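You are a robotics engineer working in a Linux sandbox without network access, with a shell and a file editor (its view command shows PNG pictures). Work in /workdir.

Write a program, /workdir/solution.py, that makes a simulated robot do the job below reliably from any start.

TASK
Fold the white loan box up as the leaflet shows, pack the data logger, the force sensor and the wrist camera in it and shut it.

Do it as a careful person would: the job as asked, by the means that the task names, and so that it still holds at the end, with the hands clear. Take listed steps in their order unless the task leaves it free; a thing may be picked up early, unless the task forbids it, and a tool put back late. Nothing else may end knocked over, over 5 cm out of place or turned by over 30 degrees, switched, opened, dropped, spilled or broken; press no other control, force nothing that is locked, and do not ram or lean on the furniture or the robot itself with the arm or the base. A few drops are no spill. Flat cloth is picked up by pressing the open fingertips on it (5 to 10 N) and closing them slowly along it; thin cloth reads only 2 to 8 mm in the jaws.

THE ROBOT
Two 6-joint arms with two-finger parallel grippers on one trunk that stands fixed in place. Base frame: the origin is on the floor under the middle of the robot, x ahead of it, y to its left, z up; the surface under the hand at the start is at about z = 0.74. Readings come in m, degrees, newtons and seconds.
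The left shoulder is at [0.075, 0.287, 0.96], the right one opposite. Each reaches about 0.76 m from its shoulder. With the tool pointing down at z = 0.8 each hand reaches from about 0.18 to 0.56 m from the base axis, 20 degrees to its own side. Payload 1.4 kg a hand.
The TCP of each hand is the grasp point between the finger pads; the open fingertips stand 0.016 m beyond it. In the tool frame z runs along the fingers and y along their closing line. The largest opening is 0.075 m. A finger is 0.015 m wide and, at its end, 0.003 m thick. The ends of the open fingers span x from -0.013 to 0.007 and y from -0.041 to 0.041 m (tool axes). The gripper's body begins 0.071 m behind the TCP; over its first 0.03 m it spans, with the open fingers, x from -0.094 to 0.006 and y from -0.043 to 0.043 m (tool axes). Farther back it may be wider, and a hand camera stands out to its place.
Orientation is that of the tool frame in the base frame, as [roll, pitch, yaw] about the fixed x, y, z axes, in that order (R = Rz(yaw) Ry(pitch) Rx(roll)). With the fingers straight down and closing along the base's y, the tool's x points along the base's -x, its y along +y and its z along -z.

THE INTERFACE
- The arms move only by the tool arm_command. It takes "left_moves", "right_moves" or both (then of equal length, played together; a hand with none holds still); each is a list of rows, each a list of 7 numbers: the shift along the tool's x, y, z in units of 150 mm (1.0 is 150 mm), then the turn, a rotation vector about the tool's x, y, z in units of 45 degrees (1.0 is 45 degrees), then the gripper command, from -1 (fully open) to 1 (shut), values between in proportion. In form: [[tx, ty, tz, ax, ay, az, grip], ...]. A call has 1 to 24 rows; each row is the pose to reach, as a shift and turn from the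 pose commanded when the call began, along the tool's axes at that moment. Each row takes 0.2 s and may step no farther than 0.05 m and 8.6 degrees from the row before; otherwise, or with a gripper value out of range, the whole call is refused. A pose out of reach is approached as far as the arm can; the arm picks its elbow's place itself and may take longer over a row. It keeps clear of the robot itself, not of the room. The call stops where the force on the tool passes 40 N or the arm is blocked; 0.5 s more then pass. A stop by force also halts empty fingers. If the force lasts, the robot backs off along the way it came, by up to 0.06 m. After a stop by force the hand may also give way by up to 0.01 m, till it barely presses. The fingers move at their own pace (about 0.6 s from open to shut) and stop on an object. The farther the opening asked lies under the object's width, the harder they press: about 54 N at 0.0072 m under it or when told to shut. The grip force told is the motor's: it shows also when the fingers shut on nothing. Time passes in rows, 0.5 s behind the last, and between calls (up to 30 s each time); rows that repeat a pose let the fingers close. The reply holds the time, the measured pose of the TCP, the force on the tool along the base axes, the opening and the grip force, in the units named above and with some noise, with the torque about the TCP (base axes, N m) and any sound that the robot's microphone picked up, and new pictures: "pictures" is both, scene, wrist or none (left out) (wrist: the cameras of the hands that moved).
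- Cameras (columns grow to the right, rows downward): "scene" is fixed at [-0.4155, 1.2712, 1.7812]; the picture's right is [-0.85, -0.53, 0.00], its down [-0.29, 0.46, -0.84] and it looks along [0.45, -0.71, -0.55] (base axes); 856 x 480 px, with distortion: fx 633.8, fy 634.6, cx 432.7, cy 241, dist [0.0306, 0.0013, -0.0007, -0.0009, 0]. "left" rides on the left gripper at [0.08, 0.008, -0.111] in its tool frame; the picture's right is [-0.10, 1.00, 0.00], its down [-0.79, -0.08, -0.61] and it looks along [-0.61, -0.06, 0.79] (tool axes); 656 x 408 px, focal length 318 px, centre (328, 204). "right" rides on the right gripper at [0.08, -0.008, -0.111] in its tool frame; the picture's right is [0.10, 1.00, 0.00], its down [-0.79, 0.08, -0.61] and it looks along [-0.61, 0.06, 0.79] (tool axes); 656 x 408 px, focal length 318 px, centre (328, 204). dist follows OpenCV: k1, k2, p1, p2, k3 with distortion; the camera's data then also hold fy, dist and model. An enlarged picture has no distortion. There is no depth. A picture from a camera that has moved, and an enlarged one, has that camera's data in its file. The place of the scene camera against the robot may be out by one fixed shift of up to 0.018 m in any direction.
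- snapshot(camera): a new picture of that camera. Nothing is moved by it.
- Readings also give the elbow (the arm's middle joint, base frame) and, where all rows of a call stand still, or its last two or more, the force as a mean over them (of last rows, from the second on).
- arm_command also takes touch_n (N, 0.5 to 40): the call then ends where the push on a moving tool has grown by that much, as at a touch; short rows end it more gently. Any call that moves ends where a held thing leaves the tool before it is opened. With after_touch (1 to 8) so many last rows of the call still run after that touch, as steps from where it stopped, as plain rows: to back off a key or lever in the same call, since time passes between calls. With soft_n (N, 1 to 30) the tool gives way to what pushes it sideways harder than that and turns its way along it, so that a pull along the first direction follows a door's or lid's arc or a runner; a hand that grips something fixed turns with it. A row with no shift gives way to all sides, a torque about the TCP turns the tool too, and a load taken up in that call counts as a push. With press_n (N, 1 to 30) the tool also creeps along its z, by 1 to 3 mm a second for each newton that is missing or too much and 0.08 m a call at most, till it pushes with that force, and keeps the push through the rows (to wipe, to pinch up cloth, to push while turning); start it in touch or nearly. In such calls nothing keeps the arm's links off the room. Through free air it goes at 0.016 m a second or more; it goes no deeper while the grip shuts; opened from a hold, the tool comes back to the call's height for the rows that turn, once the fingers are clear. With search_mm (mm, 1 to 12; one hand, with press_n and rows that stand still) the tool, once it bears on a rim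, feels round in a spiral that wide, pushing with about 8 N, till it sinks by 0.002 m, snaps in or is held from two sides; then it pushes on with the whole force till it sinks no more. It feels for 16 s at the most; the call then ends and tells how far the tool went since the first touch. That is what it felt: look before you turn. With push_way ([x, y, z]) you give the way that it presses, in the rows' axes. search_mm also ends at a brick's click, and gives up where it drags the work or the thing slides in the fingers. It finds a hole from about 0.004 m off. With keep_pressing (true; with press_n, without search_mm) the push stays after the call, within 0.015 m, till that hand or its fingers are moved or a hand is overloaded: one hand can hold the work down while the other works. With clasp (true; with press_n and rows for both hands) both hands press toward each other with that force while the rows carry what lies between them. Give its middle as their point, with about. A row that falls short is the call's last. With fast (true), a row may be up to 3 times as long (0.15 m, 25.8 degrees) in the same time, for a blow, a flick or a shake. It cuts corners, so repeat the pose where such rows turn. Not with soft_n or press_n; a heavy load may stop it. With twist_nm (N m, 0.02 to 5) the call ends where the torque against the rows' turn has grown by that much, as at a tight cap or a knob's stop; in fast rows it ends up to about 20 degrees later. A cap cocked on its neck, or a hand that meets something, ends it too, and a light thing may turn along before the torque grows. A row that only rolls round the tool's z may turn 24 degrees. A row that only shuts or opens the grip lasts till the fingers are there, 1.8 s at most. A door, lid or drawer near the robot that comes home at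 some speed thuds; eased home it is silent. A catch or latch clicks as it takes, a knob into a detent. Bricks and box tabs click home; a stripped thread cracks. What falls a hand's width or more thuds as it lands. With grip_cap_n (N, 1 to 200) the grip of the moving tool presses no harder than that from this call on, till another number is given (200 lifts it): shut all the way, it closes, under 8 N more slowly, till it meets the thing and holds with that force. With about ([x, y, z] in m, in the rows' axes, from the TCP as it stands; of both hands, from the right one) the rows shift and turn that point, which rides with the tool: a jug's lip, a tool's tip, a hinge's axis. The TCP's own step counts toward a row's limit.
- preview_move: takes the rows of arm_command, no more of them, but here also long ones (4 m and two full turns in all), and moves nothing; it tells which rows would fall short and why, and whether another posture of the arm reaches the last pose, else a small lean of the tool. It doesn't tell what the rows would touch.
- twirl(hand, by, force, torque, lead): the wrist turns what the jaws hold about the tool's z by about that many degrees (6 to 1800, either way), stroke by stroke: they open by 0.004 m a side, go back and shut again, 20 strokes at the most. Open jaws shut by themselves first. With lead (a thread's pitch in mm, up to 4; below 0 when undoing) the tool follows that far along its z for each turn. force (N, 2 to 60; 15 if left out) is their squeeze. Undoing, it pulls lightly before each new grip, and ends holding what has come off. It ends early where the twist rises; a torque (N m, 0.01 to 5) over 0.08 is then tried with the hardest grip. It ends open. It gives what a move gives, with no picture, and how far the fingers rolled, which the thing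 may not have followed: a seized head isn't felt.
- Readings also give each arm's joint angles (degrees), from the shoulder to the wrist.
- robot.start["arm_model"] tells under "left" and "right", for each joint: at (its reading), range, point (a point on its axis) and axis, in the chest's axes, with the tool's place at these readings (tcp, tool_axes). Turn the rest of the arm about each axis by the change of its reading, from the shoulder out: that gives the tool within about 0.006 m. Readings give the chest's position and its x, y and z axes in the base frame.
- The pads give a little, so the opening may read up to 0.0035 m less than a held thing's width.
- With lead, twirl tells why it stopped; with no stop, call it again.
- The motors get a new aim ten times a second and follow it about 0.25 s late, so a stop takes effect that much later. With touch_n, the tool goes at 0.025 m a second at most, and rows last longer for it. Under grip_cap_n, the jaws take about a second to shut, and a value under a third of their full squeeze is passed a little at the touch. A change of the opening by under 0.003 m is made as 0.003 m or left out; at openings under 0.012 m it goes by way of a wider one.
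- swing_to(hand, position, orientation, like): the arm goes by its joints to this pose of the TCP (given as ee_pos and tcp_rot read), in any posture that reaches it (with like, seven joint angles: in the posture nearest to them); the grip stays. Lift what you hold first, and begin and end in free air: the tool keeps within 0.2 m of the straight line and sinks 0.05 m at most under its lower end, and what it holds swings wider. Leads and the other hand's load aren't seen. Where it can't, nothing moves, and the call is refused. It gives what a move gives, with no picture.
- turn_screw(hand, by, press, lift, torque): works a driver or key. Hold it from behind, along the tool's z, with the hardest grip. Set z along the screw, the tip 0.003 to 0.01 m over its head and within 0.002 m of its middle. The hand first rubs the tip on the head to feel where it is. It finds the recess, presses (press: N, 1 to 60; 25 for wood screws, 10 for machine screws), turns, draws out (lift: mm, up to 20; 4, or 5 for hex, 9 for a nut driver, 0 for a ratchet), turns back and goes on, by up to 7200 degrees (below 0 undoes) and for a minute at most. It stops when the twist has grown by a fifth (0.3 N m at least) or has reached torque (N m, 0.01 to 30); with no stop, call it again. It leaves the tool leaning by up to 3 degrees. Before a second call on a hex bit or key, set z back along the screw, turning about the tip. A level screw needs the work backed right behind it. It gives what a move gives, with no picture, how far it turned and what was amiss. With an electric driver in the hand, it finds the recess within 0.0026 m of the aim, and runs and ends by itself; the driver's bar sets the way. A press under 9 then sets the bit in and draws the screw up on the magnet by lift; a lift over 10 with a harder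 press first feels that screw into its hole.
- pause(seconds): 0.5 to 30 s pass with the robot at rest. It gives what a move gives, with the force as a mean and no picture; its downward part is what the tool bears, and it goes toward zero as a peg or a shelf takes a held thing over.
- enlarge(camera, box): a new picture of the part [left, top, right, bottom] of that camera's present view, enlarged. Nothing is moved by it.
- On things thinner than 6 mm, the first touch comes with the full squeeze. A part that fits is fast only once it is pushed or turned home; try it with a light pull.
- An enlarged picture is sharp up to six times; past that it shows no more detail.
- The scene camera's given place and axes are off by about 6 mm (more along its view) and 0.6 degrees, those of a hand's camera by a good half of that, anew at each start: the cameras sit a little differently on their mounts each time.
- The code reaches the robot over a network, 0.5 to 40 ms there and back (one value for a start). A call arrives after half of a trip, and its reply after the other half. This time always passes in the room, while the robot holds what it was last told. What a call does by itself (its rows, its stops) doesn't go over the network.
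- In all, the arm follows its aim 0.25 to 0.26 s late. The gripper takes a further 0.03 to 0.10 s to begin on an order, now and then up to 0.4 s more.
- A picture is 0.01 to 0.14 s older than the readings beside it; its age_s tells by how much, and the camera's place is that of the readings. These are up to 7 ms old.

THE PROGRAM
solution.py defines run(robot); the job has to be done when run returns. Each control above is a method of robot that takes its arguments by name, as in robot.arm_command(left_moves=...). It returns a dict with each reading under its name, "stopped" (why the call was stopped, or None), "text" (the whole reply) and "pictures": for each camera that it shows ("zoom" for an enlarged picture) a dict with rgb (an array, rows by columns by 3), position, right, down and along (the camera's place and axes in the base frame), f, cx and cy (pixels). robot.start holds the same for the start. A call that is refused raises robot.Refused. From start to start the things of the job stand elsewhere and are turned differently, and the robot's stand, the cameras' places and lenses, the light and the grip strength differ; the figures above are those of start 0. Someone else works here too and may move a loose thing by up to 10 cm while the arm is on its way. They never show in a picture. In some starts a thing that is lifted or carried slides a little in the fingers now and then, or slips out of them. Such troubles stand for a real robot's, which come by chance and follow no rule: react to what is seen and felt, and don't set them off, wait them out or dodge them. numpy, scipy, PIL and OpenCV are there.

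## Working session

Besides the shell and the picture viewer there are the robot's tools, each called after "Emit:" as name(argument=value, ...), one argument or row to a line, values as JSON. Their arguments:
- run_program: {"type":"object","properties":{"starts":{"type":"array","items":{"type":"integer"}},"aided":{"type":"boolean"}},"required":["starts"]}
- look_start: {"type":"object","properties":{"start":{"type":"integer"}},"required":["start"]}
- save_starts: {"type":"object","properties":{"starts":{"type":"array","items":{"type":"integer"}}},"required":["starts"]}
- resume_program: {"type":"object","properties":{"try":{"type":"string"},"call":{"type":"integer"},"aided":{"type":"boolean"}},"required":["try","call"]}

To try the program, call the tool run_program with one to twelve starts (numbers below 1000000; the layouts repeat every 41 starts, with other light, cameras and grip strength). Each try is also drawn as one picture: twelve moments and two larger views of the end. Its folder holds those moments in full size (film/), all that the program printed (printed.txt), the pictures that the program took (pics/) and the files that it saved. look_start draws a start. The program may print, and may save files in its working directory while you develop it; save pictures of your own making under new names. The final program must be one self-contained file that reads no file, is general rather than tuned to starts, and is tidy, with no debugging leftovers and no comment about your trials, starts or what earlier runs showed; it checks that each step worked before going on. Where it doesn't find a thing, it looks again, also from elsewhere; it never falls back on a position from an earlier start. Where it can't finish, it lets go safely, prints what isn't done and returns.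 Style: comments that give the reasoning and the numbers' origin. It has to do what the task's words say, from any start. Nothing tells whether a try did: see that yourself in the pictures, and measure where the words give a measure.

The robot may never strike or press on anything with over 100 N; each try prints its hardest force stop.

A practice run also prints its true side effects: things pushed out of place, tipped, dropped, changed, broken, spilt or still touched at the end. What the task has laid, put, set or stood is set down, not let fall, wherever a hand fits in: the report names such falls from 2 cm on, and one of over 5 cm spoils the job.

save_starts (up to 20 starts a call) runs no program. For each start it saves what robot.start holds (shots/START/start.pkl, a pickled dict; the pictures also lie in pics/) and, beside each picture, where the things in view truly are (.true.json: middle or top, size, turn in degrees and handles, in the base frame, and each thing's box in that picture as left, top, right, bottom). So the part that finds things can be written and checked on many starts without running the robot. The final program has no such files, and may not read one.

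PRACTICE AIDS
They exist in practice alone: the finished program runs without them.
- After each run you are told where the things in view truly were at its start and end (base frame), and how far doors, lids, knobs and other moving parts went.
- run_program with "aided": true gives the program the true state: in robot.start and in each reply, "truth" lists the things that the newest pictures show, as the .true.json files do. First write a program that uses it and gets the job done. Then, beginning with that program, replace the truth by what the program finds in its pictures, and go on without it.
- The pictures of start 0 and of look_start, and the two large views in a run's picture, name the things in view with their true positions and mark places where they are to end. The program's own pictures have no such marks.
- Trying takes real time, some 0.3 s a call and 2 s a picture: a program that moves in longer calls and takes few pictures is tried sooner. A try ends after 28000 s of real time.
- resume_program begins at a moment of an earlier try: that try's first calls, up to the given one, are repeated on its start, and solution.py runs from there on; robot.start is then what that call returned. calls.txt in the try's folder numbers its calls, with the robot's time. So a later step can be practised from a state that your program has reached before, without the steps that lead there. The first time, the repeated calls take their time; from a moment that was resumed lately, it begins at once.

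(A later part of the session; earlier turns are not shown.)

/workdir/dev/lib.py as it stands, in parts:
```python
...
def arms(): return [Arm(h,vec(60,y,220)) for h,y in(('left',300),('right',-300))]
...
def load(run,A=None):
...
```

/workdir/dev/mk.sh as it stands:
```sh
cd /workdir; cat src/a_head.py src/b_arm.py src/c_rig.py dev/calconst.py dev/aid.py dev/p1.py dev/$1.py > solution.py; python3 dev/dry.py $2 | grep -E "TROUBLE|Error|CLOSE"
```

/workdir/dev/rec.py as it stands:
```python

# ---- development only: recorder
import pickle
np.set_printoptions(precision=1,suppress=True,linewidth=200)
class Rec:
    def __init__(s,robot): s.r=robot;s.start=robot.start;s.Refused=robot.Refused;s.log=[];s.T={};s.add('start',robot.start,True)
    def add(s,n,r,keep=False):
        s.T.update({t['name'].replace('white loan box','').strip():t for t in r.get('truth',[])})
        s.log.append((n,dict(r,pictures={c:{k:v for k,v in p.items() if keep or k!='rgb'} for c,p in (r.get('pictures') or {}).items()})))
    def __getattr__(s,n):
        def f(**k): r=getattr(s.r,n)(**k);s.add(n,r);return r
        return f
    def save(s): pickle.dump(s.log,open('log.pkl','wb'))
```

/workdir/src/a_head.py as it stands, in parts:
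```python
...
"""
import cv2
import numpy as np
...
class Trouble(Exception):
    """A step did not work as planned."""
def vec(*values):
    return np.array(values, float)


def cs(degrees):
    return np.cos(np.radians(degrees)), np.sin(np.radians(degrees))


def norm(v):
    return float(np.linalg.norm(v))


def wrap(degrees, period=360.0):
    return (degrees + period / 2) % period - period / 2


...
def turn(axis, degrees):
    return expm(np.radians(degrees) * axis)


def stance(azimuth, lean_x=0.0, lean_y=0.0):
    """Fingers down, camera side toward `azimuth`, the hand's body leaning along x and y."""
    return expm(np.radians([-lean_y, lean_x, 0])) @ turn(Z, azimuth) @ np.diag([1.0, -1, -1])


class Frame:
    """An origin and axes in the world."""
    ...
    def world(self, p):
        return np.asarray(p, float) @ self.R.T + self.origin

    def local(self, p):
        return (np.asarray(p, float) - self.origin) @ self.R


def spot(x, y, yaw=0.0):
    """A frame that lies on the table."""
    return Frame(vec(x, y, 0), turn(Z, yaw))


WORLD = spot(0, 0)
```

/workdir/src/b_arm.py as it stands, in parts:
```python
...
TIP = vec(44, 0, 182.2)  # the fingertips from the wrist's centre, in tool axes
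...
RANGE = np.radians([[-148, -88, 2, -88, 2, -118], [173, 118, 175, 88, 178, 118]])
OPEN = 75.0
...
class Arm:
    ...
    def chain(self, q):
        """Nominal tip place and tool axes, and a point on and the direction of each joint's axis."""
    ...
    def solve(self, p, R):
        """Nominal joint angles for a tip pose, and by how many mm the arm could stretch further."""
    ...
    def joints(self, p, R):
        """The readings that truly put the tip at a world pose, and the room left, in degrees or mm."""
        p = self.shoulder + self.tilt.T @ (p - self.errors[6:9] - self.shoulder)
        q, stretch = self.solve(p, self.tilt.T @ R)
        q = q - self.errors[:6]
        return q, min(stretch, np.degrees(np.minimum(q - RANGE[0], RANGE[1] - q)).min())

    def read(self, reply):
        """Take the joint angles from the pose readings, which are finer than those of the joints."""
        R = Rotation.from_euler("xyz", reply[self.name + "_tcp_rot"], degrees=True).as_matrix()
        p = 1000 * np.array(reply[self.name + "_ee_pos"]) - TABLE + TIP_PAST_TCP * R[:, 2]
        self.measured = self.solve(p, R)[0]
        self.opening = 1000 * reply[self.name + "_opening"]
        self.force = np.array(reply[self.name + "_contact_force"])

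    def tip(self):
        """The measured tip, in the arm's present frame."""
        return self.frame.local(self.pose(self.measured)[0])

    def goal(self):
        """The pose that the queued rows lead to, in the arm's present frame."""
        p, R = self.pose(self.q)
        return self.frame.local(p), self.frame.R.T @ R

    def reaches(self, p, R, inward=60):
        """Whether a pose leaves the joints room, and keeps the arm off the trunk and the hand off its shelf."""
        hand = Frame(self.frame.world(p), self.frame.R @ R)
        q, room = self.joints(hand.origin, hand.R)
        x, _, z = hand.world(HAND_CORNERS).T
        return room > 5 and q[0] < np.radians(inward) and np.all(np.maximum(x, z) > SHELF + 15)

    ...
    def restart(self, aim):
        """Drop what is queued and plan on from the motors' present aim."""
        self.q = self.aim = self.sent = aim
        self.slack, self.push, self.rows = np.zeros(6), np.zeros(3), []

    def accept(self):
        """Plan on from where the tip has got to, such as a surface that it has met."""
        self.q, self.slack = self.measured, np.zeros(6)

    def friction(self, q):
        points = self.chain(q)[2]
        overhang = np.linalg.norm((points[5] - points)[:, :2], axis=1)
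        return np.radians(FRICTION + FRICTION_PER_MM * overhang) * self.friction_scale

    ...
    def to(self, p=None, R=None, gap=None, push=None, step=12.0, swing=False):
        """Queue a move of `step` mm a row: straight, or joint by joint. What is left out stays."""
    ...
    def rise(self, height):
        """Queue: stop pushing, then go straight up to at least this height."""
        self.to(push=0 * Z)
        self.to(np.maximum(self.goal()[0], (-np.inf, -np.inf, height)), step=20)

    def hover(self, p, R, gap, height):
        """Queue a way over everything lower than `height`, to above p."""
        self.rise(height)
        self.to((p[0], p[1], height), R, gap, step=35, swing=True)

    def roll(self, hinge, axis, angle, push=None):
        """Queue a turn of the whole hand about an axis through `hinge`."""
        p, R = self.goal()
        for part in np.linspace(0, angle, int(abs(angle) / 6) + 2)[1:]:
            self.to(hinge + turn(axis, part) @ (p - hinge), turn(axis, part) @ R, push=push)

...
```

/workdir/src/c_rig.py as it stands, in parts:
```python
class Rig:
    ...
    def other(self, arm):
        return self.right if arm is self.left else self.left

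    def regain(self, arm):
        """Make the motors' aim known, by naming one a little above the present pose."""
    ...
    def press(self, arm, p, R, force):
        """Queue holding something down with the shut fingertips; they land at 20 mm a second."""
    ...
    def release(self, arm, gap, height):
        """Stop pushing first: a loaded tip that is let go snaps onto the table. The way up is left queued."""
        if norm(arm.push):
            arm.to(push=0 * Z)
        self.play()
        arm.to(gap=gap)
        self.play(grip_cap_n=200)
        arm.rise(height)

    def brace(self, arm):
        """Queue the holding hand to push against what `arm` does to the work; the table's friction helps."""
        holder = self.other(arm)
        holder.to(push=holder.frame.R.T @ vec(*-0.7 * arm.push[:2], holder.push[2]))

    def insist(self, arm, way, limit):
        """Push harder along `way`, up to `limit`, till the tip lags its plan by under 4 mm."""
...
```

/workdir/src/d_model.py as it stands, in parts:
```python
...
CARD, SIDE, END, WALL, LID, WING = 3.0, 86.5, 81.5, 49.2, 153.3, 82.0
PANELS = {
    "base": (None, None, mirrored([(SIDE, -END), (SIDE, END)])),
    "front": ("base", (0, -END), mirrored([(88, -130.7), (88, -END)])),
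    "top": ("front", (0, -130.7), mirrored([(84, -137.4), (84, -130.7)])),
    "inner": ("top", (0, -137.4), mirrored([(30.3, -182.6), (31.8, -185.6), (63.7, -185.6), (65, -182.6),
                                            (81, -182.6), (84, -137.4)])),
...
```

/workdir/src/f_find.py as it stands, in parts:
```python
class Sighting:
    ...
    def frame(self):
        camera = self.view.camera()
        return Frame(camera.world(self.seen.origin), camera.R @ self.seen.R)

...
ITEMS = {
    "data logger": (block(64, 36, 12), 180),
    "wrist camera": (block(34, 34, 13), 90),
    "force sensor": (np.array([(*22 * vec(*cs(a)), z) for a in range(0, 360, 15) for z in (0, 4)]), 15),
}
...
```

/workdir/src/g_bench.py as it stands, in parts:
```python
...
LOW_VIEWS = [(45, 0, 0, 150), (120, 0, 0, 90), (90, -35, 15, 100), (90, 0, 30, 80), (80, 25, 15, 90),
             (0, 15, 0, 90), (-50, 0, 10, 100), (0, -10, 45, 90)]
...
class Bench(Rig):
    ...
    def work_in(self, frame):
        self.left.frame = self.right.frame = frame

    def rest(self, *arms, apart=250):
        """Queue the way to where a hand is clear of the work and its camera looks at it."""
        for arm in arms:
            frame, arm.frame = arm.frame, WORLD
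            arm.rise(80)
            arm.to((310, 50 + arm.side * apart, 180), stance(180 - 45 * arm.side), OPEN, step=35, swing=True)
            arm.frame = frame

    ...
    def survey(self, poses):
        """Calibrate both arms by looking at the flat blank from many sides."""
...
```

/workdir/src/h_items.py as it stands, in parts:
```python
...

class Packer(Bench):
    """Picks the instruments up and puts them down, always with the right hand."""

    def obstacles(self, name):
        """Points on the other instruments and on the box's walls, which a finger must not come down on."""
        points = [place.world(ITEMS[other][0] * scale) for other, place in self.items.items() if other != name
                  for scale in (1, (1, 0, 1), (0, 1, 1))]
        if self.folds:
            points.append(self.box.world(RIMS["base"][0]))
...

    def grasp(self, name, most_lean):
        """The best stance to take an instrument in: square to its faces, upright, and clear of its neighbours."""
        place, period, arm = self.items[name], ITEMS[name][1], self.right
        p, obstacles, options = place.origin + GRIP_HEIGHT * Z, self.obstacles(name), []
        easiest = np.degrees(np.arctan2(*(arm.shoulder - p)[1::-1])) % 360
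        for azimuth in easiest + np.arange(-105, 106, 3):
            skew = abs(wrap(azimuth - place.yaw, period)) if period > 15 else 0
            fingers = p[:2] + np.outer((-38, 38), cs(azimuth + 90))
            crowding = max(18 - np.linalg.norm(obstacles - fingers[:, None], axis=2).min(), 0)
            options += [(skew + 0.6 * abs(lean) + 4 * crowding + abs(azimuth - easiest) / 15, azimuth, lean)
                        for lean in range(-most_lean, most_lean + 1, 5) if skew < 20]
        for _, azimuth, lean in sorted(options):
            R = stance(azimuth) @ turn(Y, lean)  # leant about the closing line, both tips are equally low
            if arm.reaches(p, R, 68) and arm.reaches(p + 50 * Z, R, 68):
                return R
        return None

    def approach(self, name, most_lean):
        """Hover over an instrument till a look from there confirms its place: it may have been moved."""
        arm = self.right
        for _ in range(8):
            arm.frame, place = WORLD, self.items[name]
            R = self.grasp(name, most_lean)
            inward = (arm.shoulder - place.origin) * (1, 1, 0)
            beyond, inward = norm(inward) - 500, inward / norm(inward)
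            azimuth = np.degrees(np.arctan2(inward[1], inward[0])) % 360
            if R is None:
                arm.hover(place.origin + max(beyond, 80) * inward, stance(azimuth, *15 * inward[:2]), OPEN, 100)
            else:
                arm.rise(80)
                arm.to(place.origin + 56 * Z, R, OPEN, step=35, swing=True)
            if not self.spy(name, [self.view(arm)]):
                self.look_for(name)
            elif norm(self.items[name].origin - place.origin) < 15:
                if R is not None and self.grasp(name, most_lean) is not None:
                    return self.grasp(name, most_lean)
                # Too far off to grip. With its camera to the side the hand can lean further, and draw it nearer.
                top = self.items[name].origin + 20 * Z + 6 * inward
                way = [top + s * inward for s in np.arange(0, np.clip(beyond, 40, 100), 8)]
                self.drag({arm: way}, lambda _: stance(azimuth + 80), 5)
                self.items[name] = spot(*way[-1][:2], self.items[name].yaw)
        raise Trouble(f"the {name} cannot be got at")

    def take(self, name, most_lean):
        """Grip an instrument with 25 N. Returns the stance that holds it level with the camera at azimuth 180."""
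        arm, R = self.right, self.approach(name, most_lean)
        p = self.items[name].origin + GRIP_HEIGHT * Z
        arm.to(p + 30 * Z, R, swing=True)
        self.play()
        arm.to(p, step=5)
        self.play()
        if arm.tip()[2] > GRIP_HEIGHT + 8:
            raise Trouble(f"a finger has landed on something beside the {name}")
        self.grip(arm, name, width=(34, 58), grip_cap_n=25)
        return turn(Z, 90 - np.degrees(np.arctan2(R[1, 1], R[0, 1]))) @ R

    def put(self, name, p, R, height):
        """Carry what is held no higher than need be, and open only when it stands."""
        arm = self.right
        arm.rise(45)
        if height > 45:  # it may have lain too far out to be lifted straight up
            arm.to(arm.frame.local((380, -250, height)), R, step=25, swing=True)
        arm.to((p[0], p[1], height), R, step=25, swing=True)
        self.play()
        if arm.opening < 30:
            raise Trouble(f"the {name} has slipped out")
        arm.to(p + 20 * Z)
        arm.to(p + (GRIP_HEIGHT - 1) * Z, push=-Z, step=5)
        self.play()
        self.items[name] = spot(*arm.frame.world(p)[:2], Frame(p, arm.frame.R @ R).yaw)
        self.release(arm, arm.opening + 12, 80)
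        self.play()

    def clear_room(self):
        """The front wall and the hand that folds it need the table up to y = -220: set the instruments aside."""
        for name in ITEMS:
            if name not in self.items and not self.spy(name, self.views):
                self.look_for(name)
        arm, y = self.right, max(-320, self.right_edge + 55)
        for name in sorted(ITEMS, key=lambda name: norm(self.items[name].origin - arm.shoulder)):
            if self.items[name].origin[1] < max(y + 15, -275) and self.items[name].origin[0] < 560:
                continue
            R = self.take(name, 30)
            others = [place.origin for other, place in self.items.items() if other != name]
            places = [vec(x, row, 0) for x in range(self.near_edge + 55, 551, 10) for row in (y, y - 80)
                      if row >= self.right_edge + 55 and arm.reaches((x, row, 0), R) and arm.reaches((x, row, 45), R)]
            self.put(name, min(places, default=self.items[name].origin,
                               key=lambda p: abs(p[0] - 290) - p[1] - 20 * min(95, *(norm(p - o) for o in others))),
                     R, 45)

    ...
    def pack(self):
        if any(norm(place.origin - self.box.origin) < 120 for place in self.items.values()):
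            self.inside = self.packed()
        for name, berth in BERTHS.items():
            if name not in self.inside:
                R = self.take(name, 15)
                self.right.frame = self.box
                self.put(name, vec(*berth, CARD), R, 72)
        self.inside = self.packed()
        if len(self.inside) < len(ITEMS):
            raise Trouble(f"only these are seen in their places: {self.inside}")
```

```bash
cd /workdir && python3 - <<'E'
s=open('src/h_items.py').read()
s=s.replace('''        arm.rise(45)
        if height > 45:  # it may have lain too far out to be lifted straight up
            arm.to(arm.frame.local((380, -250, height)), R, step=25, swing=True)
''','''        arm.rise(height)
''').replace("arm.reaches(p + 50 * Z, R, 68)","arm.reaches(p + 74 * Z, R, 68)").replace("place.origin + 56 * Z","place.origin + 70 * Z").replace("arm.reaches((x, row, 45), R)","arm.reaches((x, row, 80), R)")
s=s.replace('''        arm.to(p + 30 * Z, R, swing=True)
        self.play()
''','''        arm.to(p + 60 * Z, R, swing=True)
        arm.to(p + 22 * Z)
        self.play()
''')
open('src/h_items.py','w').write(s)
E
cat > src/i_fold.py <<'E'


# ---------------------------------------------------------------- folding

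# Card springs back. A crease that is held for some seconds keeps about half of its angle, and only one that
# is bent to its limit, near 140 degrees, stays at a right angle. So walls, ears and wings are overfolded.
SET_TIME = 7.0
SIDES = {1: "far", -1: "near"}


class Folder(Packer):
    """The steps of the leaflet. Places are in the box's frame: u away from the robot, v toward the lid."""

    def usual_x(self):
        """Both hands reach every part of a box that lies here; it may hang over the table's edge a little."""
        return max(370, self.near_edge + 55)

    def overfold(self, outward, angle):
        """Roll the left hand, which grips an upright panel, inward about the panel's crease, and back."""
        arm, axis = self.left, np.cross(outward, Z)
        crease = arm.goal()[0] * (1, 1, 0) + CARD / 2 * Z
        arm.roll(crease, axis, angle, push=-2 * Z)
        self.wait(SET_TIME)
        if arm.opening < 0.8:
            raise Trouble("the card has slipped out of the jaws")
        arm.roll(crease, axis, -angle, push=0 * Z)

    def start_far_side(self):
        """Flat card gives no hold. So pin the far side, and tip the rest up by its near edge, on a pad's friction."""
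        # The finger has to come down either squarely on the table or clear of its edge.
        x = np.clip(self.leaflet - 160, 352, self.usual_x())
        if self.near_edge + 105 < x < self.near_edge + 168:
            x = self.near_edge + (168 if self.near_edge < 250 else 105)
        self.slide_box(x, 75, within=8)
        left, right = self.arms
        self.press(right, (115, -55, CARD), stance(270, -8, -35), 16)
        self.play()

        def at_edge(angle, out, up):
            """The outer finger's pad faces the cut edge; it leans only part of the way with the card."""
            lean, (c, s) = turn(Y, min(0.7 * angle - 6, 16)), cs(angle)
            edge = vec(SIDE, 42, up) + (2 * SIDE + WALL + out) * vec(-c, 0, s)
            return edge + lean @ X * OPEN / 2, lean @ stance(90, 0, 20)

        def bear(push):
            left.accept()
            left.to(push=push)
            self.play()

        left.hover(*at_edge(0, 8, 0), OPEN, 60)
        left.to(*at_edge(0, 8, 10))
        self.play()
        left.to(*at_edge(0, 7, -2), step=4)
        self.play()
        bear(-8 * Z)
        for lift in (-2, 0, 2, 4, 6):  # ease off till the fingertip slides in to the edge
            height = left.tip()[2]
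            bear(vec(4.5, 0, lift))
            if lift >= 0 and left.tip()[2] > height + 0.8:
                break
        bear(vec(1.5, 0, -12))  # and down past it again
        bear(vec(4, 0, -6))
        left.accept()
        found = left.tip() - at_edge(0, 0, 0)[0]

        def tip_to(angles, force):
            for angle in angles:
                left.to(*at_edge(angle, -found[0], found[2] + 1), push=turn(Y, angle) @ (force, 0, 0.7), step=40)

        tip_to((1, 3, *range(6, 55, 6)), 4.5)
        self.wait(4)
        tip_to(range(47, 11, -7), 3.5)
        right.rise(60)  # held flat any longer, the crease would lose its bend again
        self.play()
        left.to(left.goal()[0] - 10 * X, push=0 * Z, step=4)

    def raise_side(self, way, angle):
        """Push the edge of a side that stands at `angle` inward with one open finger, then grip and overfold it."""
        left, right = self.arms
        outward, crease, name = way * X, vec(way * SIDE, 50, 0), SIDES[way] + " side"
        under = min(WALL * cs(angle)[1] - CARD, 24)  # how far the fingertip reaches below the edge
        self.press(right, (-25 * way, -50, CARD), stance(230, -10, -30), 18)
        self.play()

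        def at_edge(now, out=0):
            (c, s), done = cs(now), (now - angle) / (70 - angle)
            gap, lean = min(WALL * c + 25 + 2 * out, OPEN), turn(Y, 5 * way * (1 - done))
            edge = crease + (WALL * c + CARD / 2 * s + out) * outward + (WALL * s - under - 2 * done) * Z
            return edge - lean @ outward * gap / 2, lean @ stance(90, 0, 40), gap

        left.hover(*at_edge(angle, 8), 75)
        left.to(*at_edge(angle, 8), step=8)
        self.play()
        left.to(*at_edge(angle), push=-4 * outward)
        self.brace(left)
        self.play()
        for now in np.linspace(angle, 70, 4)[1:]:
            left.to(*at_edge(now), step=6)
            self.insist(left, cs(now)[0] * Z - cs(now)[1] * outward, 8)
        self.grip(left, name, crease + (WALL - under - 2) * Z)
        left.to(push=0 * Z)
        right.rise(30)
        self.play()
        left.accept()
        right.hover((0, -200), stance(230, 0, -25), 0, 80)
        self.play()
        self.folds[name] = 82
        self.overfold(outward, 52)
        self.release(left, 40, 80)

    def fold_far_side(self):
        self.folds.setdefault("far side", 0)
        for _ in range(4):
            if self.folds["far side"] < 25:
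                self.start_far_side()
            self.folds["far side"] = max(self.folds["far side"], 10)
            angle = self.slide_box(min(self.box.origin[0], self.leaflet - 178), 75)["far side"]
            if angle > 7:
                return self.raise_side(1, min(angle, 60))
        raise Trouble("the far side does not start to bend")

    def fold_near_side(self):
        """The far side is now a handle: with the near side pinned, tip the box about the near crease."""
        left, right = self.arms
        self.folds.setdefault("near side", 0)
        if self.slide_box(max(375, self.near_edge + 135), 65, within=14)["near side"] < 12:
            self.press(right, (-112, -55, CARD), stance(260, 0, -30), 14)
            self.play()
            left.hover((90, 50), stance(90, 0, 40), 45, 75)
            left.to((90, 50, 32))
            self.grip(left, "far side", (SIDE, 50, 32))
            crease = left.goal()[0] * (1, 1, 0) + (-2 * SIDE, 0, CARD / 2)
            left.roll(crease, Y, -60)
            self.wait(6)
            left.roll(crease, Y, 35)
            self.play()
            right.rise(60)
            self.play()
            left.roll(crease, Y, 25)
            self.release(left, 40, 80)
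        self.folds["near side"] = 22
        self.raise_side(-1, np.clip(self.slide_box(max(self.box.origin[0], 365), 65)["near side"], 10, 60))

    def fold_ear(self, way, end):
        """Grip the ear and twist it about its upright crease, while the other hand holds the far end down."""
        self.slide_box(self.usual_x(), 70, within=25)
        arm = self.left if end > 0 else self.right
        name, spin = f"{SIDES[way]} {'back' if end > 0 else 'front'} ear", way * end
        self.press(self.other(arm), (0, -120 if end > 0 else 160, CARD), stance(180 + 50 * end, 0, -28 * end), 12)
        # Taken at 30 degrees already, the ear leaves the wrist a twist that is within its range.
        crease, azimuth = vec(way * 89, end * 78.3, 0), 90 * end + 30 * spin
        p = crease + vec(*45 * vec(*cs(azimuth)), 33)
        R = stance(180 + wrap(azimuth + 55 * spin, 180) - 55 * spin)
        arm.hover(p + 12 * way * X, R, 55, 70)
        arm.to(p + 12 * way * X)
        self.grip(arm, name, p)
        self.folds[name] = 80
        arm.roll(crease, spin * Z, 115)
        self.wait(SET_TIME)
        if arm.opening < 0.8:
            raise Trouble(f"the {name} has slipped out of the jaws")
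        arm.roll(crease, spin * Z, -55)
        self.release(arm, 30, 75)

    def fold_front(self):
        """Raise the front wall with one finger, roll it over the ears with the other and squeeze it shut."""
        left, right = self.arms
        self.slide_box(self.usual_x(), 80)
        left.hover((92, 48), stance(90, 0, 30), 45, 80)
        left.to((92, 48, 22))
        self.grip(left, "far side", (88, 48, 22))
        p, R = left.goal()
        left.to(p + 45 * Z, turn(X, -4) @ R)  # lifts the box, so that a finger fits under its front
        self.play()
        right.hover((0, -215), stance(180, 0, -55), 0, 50)
        right.to((0, -215, 10))
        right.to((0, -163, 10))
        self.play()
        left.to(p, R, step=8)
        left.to(push=-14 * Z)
        self.play()

        def lead(place, lean, gap, push):
            """Puts the leading finger's tip at (v, z)."""
            right.to(vec(0, *(place - gap / 2 * vec(*cs(lean)))), stance(180, 0, -lean), gap, vec(0, *push), step=8)

        for angle in range(15, 91, 5):
            c, s = cs(angle)
            lead(vec(-END - 86 * c - 4 * s, CARD / 2 + 86 * s - 4 * c), 55 - angle / 18,
                 np.interp(angle, (60, 90), (0, 45)), (3 * s, 3 * c))
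            if angle % 45 == 0:
                self.brace(right)
                self.play()
        self.folds.update(front=90, top=80, inner=100)
        self.clicks = 0
        for angle in range(10, 141, 10):  # the trailing finger keeps the wall upright, at v = -86
            (c, s), lean = cs(angle), np.interp(angle, (0, 70, 90, 135, 160), (50, 40, 30, 5, 0))
            place = vec(-END, 50.7) + 6.7 * vec(*cs(90 - angle / 2)) + 30 * vec(s, c) + 2.5 * vec(-c, s)
            lead(place, lean, (place[0] + 86) / cs(lean)[0] if angle >= 70 else 46, (max(7 * c, 4), -8 * s))
            if angle % 30 == 0:
                self.brace(right)
                self.insist(right, vec(0, max(c, 0), -s) / norm((max(c, 0), s)), 14)
        right.to((0, -72, 17), stance(180), 27, vec(0, 3, -6), step=5)
        self.play()
        right.to((0, -78, 17), gap=7, push=0 * Z)
        self.brace(right)
        self.release(left, 40, 80)
        self.rest(left)
        self.click_tabs(18)

    def click_tabs(self, tilt):
        """Tilting the squeezed double wall inward shears the inner wall down, which drives its tabs home."""
        self.play()
        self.right.accept()
        p = self.right.goal()[0]
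        self.right.to(p - tilt * Y, stance(180, 0, tilt), push=-7 * Z)
        self.play()
        self.release(self.right, 25, 0)
        self.right.to(p + 5 * Z, stance(180), 50)

    def seat_front(self):
        """Both tabs have to be heard. Then a push on the wall's top sinks them fully."""
        right = self.right
        for tilt in (18, 22, 26):
            if self.clicks < 2:
                self.locate()
                right.hover((0, -78), stance(180), 40, 65)
                right.to((0, -78, 18))
                self.play()
                right.to(gap=7)
                self.click_tabs(tilt)
        if self.clicks < 2:
            raise Trouble("the tabs have not clicked into their slots")
        self.folds.update({name: 89 for name in self.folds if "side" in name or "front" in name})
        self.press_front()

    def press_front(self):
        self.locate()
        self.press(self.right, (0, -76, 52), stance(260, 0, -5), 24)
        self.play()

    def hold_front(self, lean, goal):
        """Take the box by its front wall; the hand's pose is returned as it will be with the box at `goal`."""
        self.locate()
        self.right.hover((0, -78), stance(180, lean), 40, 75)
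        self.right.to((0, -78, 18))
        self.grip(self.right, "front wall", width=(6, 12))
        pose = self.right.goal()
        self.work_in(goal)
        self.box = goal
        return pose

    def pinch_up(self, name, box_at, tilt, crease, R, lean):
        """The right hand tilts the box till a flat panel points up, into the left hand's jaws. As both come
        down again the panel stays upright, and so is folded. box_at(angle) is the tilted box's frame."""
        left, right = self.arms
        p, held = self.held
        outward = vec(*PANELS[name][1], 0) / norm(PANELS[name][1])
        axis = np.cross(Z, outward)
        for angle in np.linspace(6, tilt, int(tilt / 6)):
            right.to(box_at(angle).world(p), box_at(angle).R @ held, step=20)
        jaws = Frame(box_at(tilt).world(crease) - 11 * Z, turn(axis, lean))  # the lid sags by 11 mm
        left.to(jaws.world(55 * Z) + 25 * Z, jaws.R @ R, OPEN, step=35, swing=True)
        self.play()
        left.to(jaws.world(55 * Z))
        left.to(jaws.world(12 * outward + 16 * Z))
        try:
            self.grip(left, name, jaws.world(16 * Z))
            for part in np.linspace(1, 0, 12)[1:]:
                upright = turn(axis, part * lean)
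                right.to(box_at(part * tilt).world(p), box_at(part * tilt).R @ held, step=40)
                left.to(box_at(part * tilt).world(crease) + 23 * upright @ Z, upright @ R, step=40)
        except Trouble:  # the box is put down in any case
            self.release(left, OPEN, 200)
            right.to(p, held)
            self.play()
            raise
        left.to(push=-3 * Z)
        self.release(right, 40, 75)
        self.play()
        left.accept()

    def fold_wing(self, way):
        # Leaning away from the robot costs reach, so the two wings differ in how the tilt is shared out.
        hand_lean, lowest, tilt, lean = (8, 90, 55, 0) if way > 0 else (-28, 124, 40, 15)
        name = SIDES[way] + " wing"
        self.held = self.hold_front(hand_lean, spot(self.usual_x() - (5 if way > 0 else 22), -35))
        self.pinch_up(name, lambda a: Frame(vec(a / 2, 0, lowest * cs(a)[1] + min(a, 8)), turn(Y, -way * a)),
                      tilt, vec(way * WING, 222, CARD / 2), stance(90, 0, 34), lean)
        self.folds[name] = 86
        self.overfold(way * X, 58)
        self.release(self.left, 40, 80)

    def fold_flap(self):
        """The flap is left to spring back some way: that is what will keep it tight against the front wall."""
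        foot = vec(0, -83, 0)
        self.held = self.hold_front(0, spot(max(380, self.near_edge + 105), 40))
        self.pinch_up("flap", lambda a: Frame(foot - turn(X, a) @ foot + min(a, 6) * Z, turn(X, a)),
                      25, vec(-35, 284, CARD / 2), stance(180, -20), 35)
        self.folds["flap"] = 53
        self.overfold(Y, 15)
        self.release(self.left, 60, 80)

    def behind_lid(self, slope, along):
        """(v, z) on the lid's outside, when it has turned by `slope`. The back wall takes 77 % of that turn."""
        hinge = vec(END, CARD / 2) + WALL * vec(*cs(min(90, 0.77 * slope)))
        return hinge + along * vec(*cs(slope)) + CARD * vec(*cs(slope - 90))

    def push_lid(self, slopes, force=None):
        """Queue the left hand's way: one finger turns the lid, and late on the other keeps the back wall up."""
        for slope in slopes:
            place = self.behind_lid(slope, np.interp(slope, (55, 110), (125, 58)))
            span = np.interp(slope, (80, 120), (1, OPEN)) * vec(*cs(-58)) if slope <= 120 else vec(85, 36) - place
            gap, lean = min(norm(span), OPEN), np.degrees(np.arctan2(span[1], span[0]))
            self.left.to(vec(0, *(place + gap / 2 * span / norm(span))),
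                         turn(X, lean) @ stance(180, np.interp(slope, (20, 120), (-28, -10))), gap,
                         (force or np.interp(slope, (20, 110), (0.5, 3))) * vec(0, *cs(slope + 90)), step=14)

    def lift_lid(self, start):
        """With the front wall held down, bring a finger under the lid and raise it till the back wall stands."""
        for slopes in np.array_split(np.arange(start, 121, 5), 3):
            self.push_lid(slopes)
            self.brace(self.left)
            self.play()

    def stand_back_wall(self):
        left, right = self.arms
        self.locate()
        right.hover((0, -78), stance(180), 40, 75)
        right.to((0, -78, 18))
        self.grip(right, "front wall", width=(6, 12))
        p, R = right.goal()
        right.to(p + 5 * Z, turn(X, 8) @ R)  # lifts the lid's end, so that a finger fits under it
        left.to((0, 350, 90), turn(X, -58) @ stance(180, -32), 0, step=35, swing=True)
        left.to((0, 350, 15))
        left.to((0, 255, 15))
        self.play()
        right.to(p, R)
        self.release(right, 40, 75)
        self.press(right, (0, -68, 51), stance(180, 0, -50), 10)
        self.play()
        self.lift_lid(10)
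        self.folds.update(back=42, lid=12)
        self.wait(SET_TIME)
        self.push_lid(range(115, 34, -5), 0.1)
        self.brace(left)
        left.to(left.goal()[0] + 90 * Y, step=25)
        self.play()

    def shut(self):
        left, right = self.arms
        self.press_front()
        self.press(right, (0, -68, 51), stance(180, 0, -50), 10)
        left.to((0, 330, 80), turn(X, -58) @ stance(180, -28), 0, step=35, swing=True)
        self.play()
        self.lift_lid(30)
        self.push_lid(range(130, 151, 5))
        self.play()
        right.rise(58)
        right.to((0, -125, 62))
        right.to((0, -125, 125))

        def on_flap(slope, fold, out=2):
            """A point on the flap's outside, 26 mm from its crease."""
            return vec(0, *(vec(END, 50.7) + LID * vec(*cs(slope)) + 26 * vec(*cs(slope + fold))
                            + out * vec(*cs(slope + fold - 90))))

        right.to(on_flap(148, 53, 20))
        right.to(on_flap(148, 53), step=5)
        self.play()
        # Lid and finger give way, so the flap has to be aimed at 125 degrees to clear the wall at about 105.
        for slope, fold in np.linspace((148, 53), (155, 125), 7):
            right.to(on_flap(slope, fold), push=-4 * vec(0, *cs(slope)), step=5)
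        self.play()
        for slope, fold in np.linspace((158, 124), (170, 120), 5):
            right.to(on_flap(slope, fold), step=20)
            self.push_lid([slope])
        self.play()
        self.push_lid([172], 5)
        self.play()
        right.to(push=0 * Z)
        right.to(right.goal()[0] + (0, -30, 3), step=6)
        self.play()
        self.push_lid([176, 180], 6)
        self.wait(SET_TIME)
        left.to(push=0 * Z)
        left.to(left.goal()[0] + (0, 15, 10))
        left.to(left.goal()[0] + (0, 80, 60), step=25)
        self.folds.update(back=90, lid=90, flap=90)
        self.wait(3)
        folds = self.locate()
        if folds["back"] + folds["lid"] < 176:
            raise Trouble("the lid stands open")

    def let_go(self):
        """After trouble: take the strain off, put down what is held, open the jaws and get clear."""
        self.work_in(WORLD)
        for arm in self.arms:
            self.regain(arm)
        for arm in self.arms:
            try:
                if arm.gap == 0 and arm.opening > 30:
                    arm.to(arm.tip() * (1, 1, 0) + 9 * Z, step=5)
                self.release(arm, min(arm.opening + 30, OPEN), 80)
                arm.to(arm.goal()[0] + 60 * arm.side * Y, step=20)
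                self.play()
            except Trouble as trouble:
                print(f"While letting go: {trouble}")
                arm.lost = True
            if arm.lost:
                self.regain(arm)

    def refine(self):
        self.slide_box(min(self.usual_x(), self.leaflet - 165), 75)
        self.survey(LOW_VIEWS)


def steps(job):
    return [("find the box", job.find_blank), ("look over the table", job.map_table),
            ("make room", job.clear_room), ("lay the box straight", job.refine),
            ("fold the far side", job.fold_far_side), ("fold the near side", job.fold_near_side),
            *[("fold the ears", partial(job.fold_ear, way, end)) for end in (-1, 1) for way in SIDES],
            ("roll the front wall", job.fold_front), ("seat its tabs", job.seat_front),
            *[("fold the wings", partial(job.fold_wing, way)) for way in (-1, 1)],
            ("fold the flap", job.fold_flap), ("stand the back wall up", job.stand_back_wall),
            ("pack the instruments", job.pack), ("shut the box", job.shut)]


def work(job, todo):
    for arm in job.arms:
        job.regain(arm)
    for index, (what, step) in enumerate(todo):
        for _ in range(4):
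            try:
                step()
                job.play()
                break
            except Trouble as trouble:
                print(f"Could not {what}: {trouble}")
                job.let_go()
        else:
            print("Not done: " + ", ".join(dict.fromkeys(what for what, _ in todo[index:])))
            return
    print("The box is folded, packed and shut.")


def run(robot):
    job = Folder(robot)
    work(job, steps(job))
E
sed -i 's/^import cv2$/from functools import partial\n\nimport cv2/' src/a_head.py
cat > dev/dry2.py <<'E'
# kinematic dry run of the integrated steps; args: near_edge,leaflet,dx,dy,dyaw ...
exec(open('/workdir/dev/lib.py').read())
import traceback,functools
from scipy.spatial.distance import cdist
@functools.lru_cache(None)
def cloud(g):
    P=[]
    for z,x0,t in((0,-5.5,2),(-15,-19,5),(-30,-33,8),(-51,-52,16),(-68,-94,24),(-74,-94,42),(-104,-94,42)):
        y=max(t,min(t,25)+g/2);P+=[(x,yy,z) for x in np.linspace(x0,6,4) for yy in np.linspace(-y,y,4)]
    P+=[(-44+28.5*np.cos(a),28.5*np.sin(a),z) for a in np.arange(8)*np.pi/4 for z in(-125,-170,-212)]
    P+=[(88+a,b,-138+c) for a in(-14,14) for b in(-20,20) for c in(-14,14)]+[(x,0,-130) for x in(0,25,50)]
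    return np.array(P)
ball=np.array([(x,y,z) for x in(-1,0,1) for y in(-1,0,1) for z in(-1,0,1) if abs(x)+abs(y)+abs(z) in(1,3)],float);ball*=35/np.linalg.norm(ball,axis=1)[:,None]
def body(a,q,g):
    p,R,P,_=a.chain(q);return np.vstack([cloud(round(g))@R.T+p]+[x+ball for x in [P[4],*np.linspace(P[3],P[2],5)]])
class Dry(Folder):
    def __init__(s,xe,leaf,dx,dy,dw):
        s.left,s.right=s.arms=arms();s.folds={};s.items={};s.inside=[];s.near_edge,s.leaflet,s.right_edge=xe,leaf,-400;s.d=dx,dy,dw;s.box=spot(380,70);s.seen={};s.time=0
        s.home()
    def home(s):
        for a in s.arms:a.restart(a.solve(vec(310,50+250*a.side,180),stance(180-45*a.side))[0]);a.measured=a.q;a.opening=75
    clicks=property(lambda s:2,lambda s,v:0)
    def play(s,**k):
        best=np.full(6,1e9);n=max(len(a.rows) for a in s.arms);s.time+=n*.2+.5*(n>0)
        for i in range(n):
            rows=[a.rows[min(i,len(a.rows)-1)] if a.rows else (a.aim,a.gap,a.q) for a in s.arms]
            A=[body(a,r[0],r[1]) for a,r in zip(s.arms,rows)];Q=[body(a,r[2],r[1]) for a,r in zip(s.arms,rows)];c=np.vstack(A+Q);q=np.vstack(Q);q=q[q[:,2]<275]
            best=np.minimum(best,[np.hypot(np.maximum(c[:,0]-150,0),np.maximum(c[:,2]-153,0)).min(),cdist(*A).min(),cdist(*Q).min(),min(np.degrees(np.minimum(q-RANGE[0],RANGE[1]-q)).min() for r in rows for q in(r[0],r[2])),(s.leaflet+.36*q[:,2]-q[:,0])[q[:,1]>-40].min(initial=99),min(x[32:,2].min() for x in Q)])
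        where=tuple('%s:%d'%(f.name,f.lineno) for f in traceback.extract_stack() if '/src/' in f.filename)
        bad=best<[10,16,16,1,-3,5]
        if bad.any() and where not in s.seen:s.seen[where]=1;print('  CLOSE',*['%s %.0f'%(n,v) for n,v,b in zip('shelf aims hands joint leaflet table'.split(),best,bad) if b],*where)
        for a in s.arms:a.rows=[];a.sent=a.aim;a.measured=a.q
    def wait(s,t): s.play();s.time+=t
    def grip(s,arm,what,p=None,**k): s.play();arm.to(p,gap=0);s.play();arm.accept()
    def locate(s): s.rest(*s.arms);s.play();s.work_in(s.box);return s.folds
    def slide_box(s,x,y,within=20): s.box=spot(x+s.d[0]*within,y+s.d[1]*25,s.d[2]*7);return s.locate()
    def view(s,a): s.play()
    def spy(s,*a): return True
for arg in sys.argv[1:]:
    print(arg);j=Dry(*eval(arg));j.items={n:spot(j.near_edge+55+95*i if j.near_edge>240 else 290+95*i,-320) for i,n in enumerate(ITEMS)}
    for what,step in steps(j)[4:]:
        try: step();j.play()
        except Trouble as e: print('  TROUBLE',what,e,*['%s:%d'%(f.name,f.lineno) for f in traceback.extract_tb(e.__traceback__)[1:-1]]);j.home()
print('time',j.time)
E
time python3 dev/dry2.py 200,620,0,0,0 330,720,0,0,0 130,495,0,0,0 245,650,0,0,0
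```

```text
200,620,0,0,0
  TROUBLE fold the wings the left hand cannot reach [427. 187.  14.] fold_wing:291 overfold:22 roll:181
  TROUBLE pack the instruments the right hand cannot reach [419.  34.  80.] pack:125 put:90 release:85 rise:170
330,720,0,0,0
  TROUBLE fold the near side the left hand cannot reach [400. 115.  22.] fold_near_side:142 raise_side:108 overfold:22 roll:181
  TROUBLE fold the wings the left hand cannot reach [301. 187.  14.] fold_wing:291 overfold:22 roll:181
  TROUBLE pack the instruments the right hand cannot reach [403.  70.  72.] pack:125 put:82
130,495,0,0,0
  CLOSE shelf 3 fold_far_side:119 raise_side:83
  CLOSE shelf 3 fold_far_side:119 raise_side:93
  TROUBLE fold the far side the left hand cannot reach [372. 125.  26.] fold_far_side:119 raise_side:108 overfold:22 roll:181
  CLOSE leaflet -9 fold_ear:156
  TROUBLE fold the wings the left hand cannot reach [427. 187.  14.] fold_wing:291 overfold:22 roll:181
  CLOSE leaflet -25 pack:125 put:83
  TROUBLE pack the instruments the right hand cannot reach [419.  34.  80.] pack:125 put:90 release:85 rise:170
245,650,0,0,0
  TROUBLE fold the wings the left hand cannot reach [427. 187.  14.] fold_wing:291 overfold:22 roll:181
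  TROUBLE pack the instruments the right hand cannot reach [419.  34.  80.] pack:125 put:90 release:85 rise:170
time 486.59999999999974
real	0m8.714s
user	0m8.734s
sys	0m0.084s
```

```bash
cd /workdir && cat > dev/t6.py <<'E'
exec(open('/workdir/dev/lib.py').read())
L,R=arms()
def mx(x,y,ly,way,r):
    for a in range(30,75):
        Q=turn(Y,-way*a);p=vec(x,y,1.5)+Q@Z*r;S=Q@stance(90,0,ly);q,room=L.joints(p,S)
        w=(p-S@TIP)
        if room<2: return '%d%s'%(a-1,'s' if L.solve(p,S)[1]<2 else 'J%d'%(1+np.argmin(np.minimum(q-RANGE[0],RANGE[1]-q))))
        if np.hypot(max(w[0]-150,0),max(w[2]-153,0))<50: return '%dsh'%a
    return '75'
for name,way,r,xs,ys in(('far side',1,35,(400,420,440,470,500),(90,125,160)),('near side',-1,28,(280,320,350,380),(70,115,160)),('far wing',1,22,(430,450,470),(150,190,230,280)),('near wing',-1,22,(260,280,300),(110,150,190,230))):
    print(name)
    for x in xs: print(' ',x,' | '.join('y%d '%y+' '.join(mx(x,y,ly,way,r) for ly in(20,30,40,47)) for y in ys))
E
python3 dev/t6.py
```

```text
far side
  400 y90 62J4 56J4 51J4 49J4 | y125 58J4 53J4 50J4 49J4 | y160 55J4 51J4 50J4 50J4
  420 y90 63J4 57J4 53J4 52J4 | y125 59J4 55J4 52J4 51J4 | y160 56J4 53J4 52J4 52J4
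  440 y90 64J4 59J4 56J4 54J4 | y125 61J4 57J4 54J4 54J4 | y160 58J4 55J4 54J4 54J4
  470 y90 66J4 62J4 59J4 58J4 | y125 63J4 60J4 58J4 57J4 | y160 61J4 58J4 58J4 58J4
  500 y90 68J4 65J4 62J4 61J4 | y125 66J4 63J4 61J4 61J4 | y160 64J4 62J4 61J4 62J4
near side
  280 y70 50J4 55J4 60J4 64J4 | y115 51J4 55J4 59J4 61J4 | y160 51J4 54J4 57J4 58J4
  320 y70 44J4 49J4 54J4 57J4 | y115 45J4 48J4 52J4 54J4 | y160 45J4 47J4 50J4 51J4
  350 y70 39J4 43J4 48J4 52J4 | y115 40J4 43J4 47J4 49J4 | y160 40J4 42J4 45J4 46J4
  380 y70 34J4 38J4 43J4 46J4 | y115 35J4 38J4 42J4 44J4 | y160 35J4 38J4 40J4 41J4
far wing
  430 y150 58J4 55J4 53J4 53J4 | y190 56J4 54J4 54J4 56J4 | y230 55J4 55J4 57J4 60J4 | y280 55J4 57J4 62J4 68J4
  450 y150 60J4 57J4 56J4 56J4 | y190 58J4 56J4 57J4 58J4 | y230 57J4 57J4 59J4 62J4 | y280 57J4 59J4 64J4 69J4
  470 y150 62J4 59J4 58J4 58J4 | y190 60J4 58J4 59J4 60J4 | y230 59J4 59J4 61J4 64J4 | y280 59J4 61J4 65J4 70J4
near wing
  260 y110 56J4 59J4 63J4 66J4 | y150 56J4 59J4 62J4 64J4 | y190 56J4 58J4 60J4 61J4 | y230 56J4 57J4 57J4 58J4
  280 y110 52J4 56J4 60J4 63J4 | y150 53J4 55J4 58J4 60J4 | y190 52J4 54J4 56J4 57J4 | y230 52J4 53J4 54J4 54J4
  300 y110 49J4 53J4 57J4 59J4 | y150 49J4 52J4 55J4 57J4 | y190 49J4 51J4 53J4 54J4 | y230 49J4 49J4 50J4 50J4
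```

```bash
cd /workdir
python3 - <<'E'
s=open('src/i_fold.py').read()
s=s.replace("        return max(370, self.near_edge + 55)","        return max(min(370, self.leaflet - 140), self.near_edge + 55)")
s=s.replace('''        crease = arm.goal()[0] * (1, 1, 0) + CARD / 2 * Z
        arm.roll(crease, axis, angle, push=-2 * Z)
''','''        p, R = arm.goal()
        crease = p * (1, 1, 0) + CARD / 2 * Z
        while angle > 40 and arm.room(crease + turn(axis, angle) @ (p - crease), turn(axis, angle) @ R) < 1.5:
            angle -= 1
        arm.roll(crease, axis, angle, push=-2 * Z)
''')
s=s.replace("lean @ stance(90, 0, 40), gap","lean @ stance(90, 0, 39 - 4 * way), gap")
s=s.replace("stance(230, -10, -30), 18)","stance(230, -3, -32), 18)")
s=s.replace('self.slide_box(max(self.box.origin[0], 365), 65)["near side"]','self.slide_box(self.usual_x() + 5, 65)["near side"]')
s=s.replace("spot(self.usual_x() - (5 if way > 0 else 22), -35))","spot(max(self.usual_x() - 11 + 11 * way, 346), -15 + 25 * way))")
s=s.replace("spot(max(380, self.near_edge + 105), 40)","spot(max(self.usual_x() + 5, self.near_edge + 105), 20)")
open('src/i_fold.py','w').write(s)
s=open('src/b_arm.py').read()
s=s.replace('''    def reaches(''','''    def room(self, p, R):
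        return self.joints(self.frame.world(p), self.frame.R @ R)[1]

    def reaches(''')
open('src/b_arm.py','w').write(s)
s=open('src/h_items.py').read()
s=s.replace('''class Packer(Bench):''','''def squared(R):
    """The stance R, turned about the upright till the jaws close along y."""
    return turn(Z, 90 - np.degrees(np.arctan2(R[1, 1], R[0, 1]))) @ R


class Packer(Bench):''')
s=s.replace("def grasp(self, name, most_lean)","def grasp(self, name, berth)").replace("range(-most_lean, most_lean + 1, 5)","range(-30, 31, 5)")
s=s.replace('''            if arm.reaches(p, R, 68) and arm.reaches(p + 74 * Z, R, 68):
''','''            delivers = berth is None or abs(lean) <= 20 and arm.reaches(self.box.world((*berth, 80)),
                                                                        self.box.R @ squared(R))
            if delivers and arm.reaches(p, R, 68) and arm.reaches(p + 74 * Z, R, 68):
''')
s=s.replace("most_lean","berth").replace("self.take(name, 30)","self.take(name)").replace("self.take(name, 15)","self.take(name, berth)").replace("def take(self, name, berth)","def take(self, name, berth=None)")
s=s.replace("        return turn(Z, 90 - np.degrees(np.arctan2(R[1, 1], R[0, 1]))) @ R\n\n    def put","        return squared(R)\n\n    def put")
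open('src/h_items.py','w').write(s)
E
python3 dev/dry2.py 200,620,0,0,0 330,720,0,0,0 130,495,0,0,0 245,650,0,0,0 200,620,1,1,1 200,620,-1,-1,-1 330,720,1,-1,1 330,720,1,1,-1 200,620,-1,1,1
```

```text
200,620,0,0,0
330,720,0,0,0
130,495,0,0,0
  CLOSE shelf 7 fold_far_side:122 raise_side:111 overfold:26
245,650,0,0,0
200,620,1,1,1
  TROUBLE fold the ears the right hand cannot reach [487. -12.  70.] fold_ear:157 hover:178
  TROUBLE roll the front wall the right hand cannot reach [402.  10.  17.] fold_front:212 click_tabs:219
200,620,-1,-1,-1
  CLOSE shelf 9 fold_near_side:131
  CLOSE shelf 9 fold_near_side:134
  CLOSE shelf 9 fold_near_side:137
  CLOSE shelf 9 fold_near_side:139
330,720,1,-1,1
  TROUBLE fold the ears the right hand cannot reach [502. -62.  70.] fold_ear:157 hover:178
330,720,1,1,-1
  TROUBLE fold the near side the left hand cannot reach [574. 129.  75.] fold_near_side:132 hover:178
  TROUBLE fold the ears the right hand cannot reach [474. -31.  70.] fold_ear:157 hover:178
  TROUBLE roll the front wall the right hand cannot reach [393.  10.  17.] fold_front:212 click_tabs:219
200,620,-1,1,1
  CLOSE joint -1 fold_near_side:137
time 506.5999999999996
```

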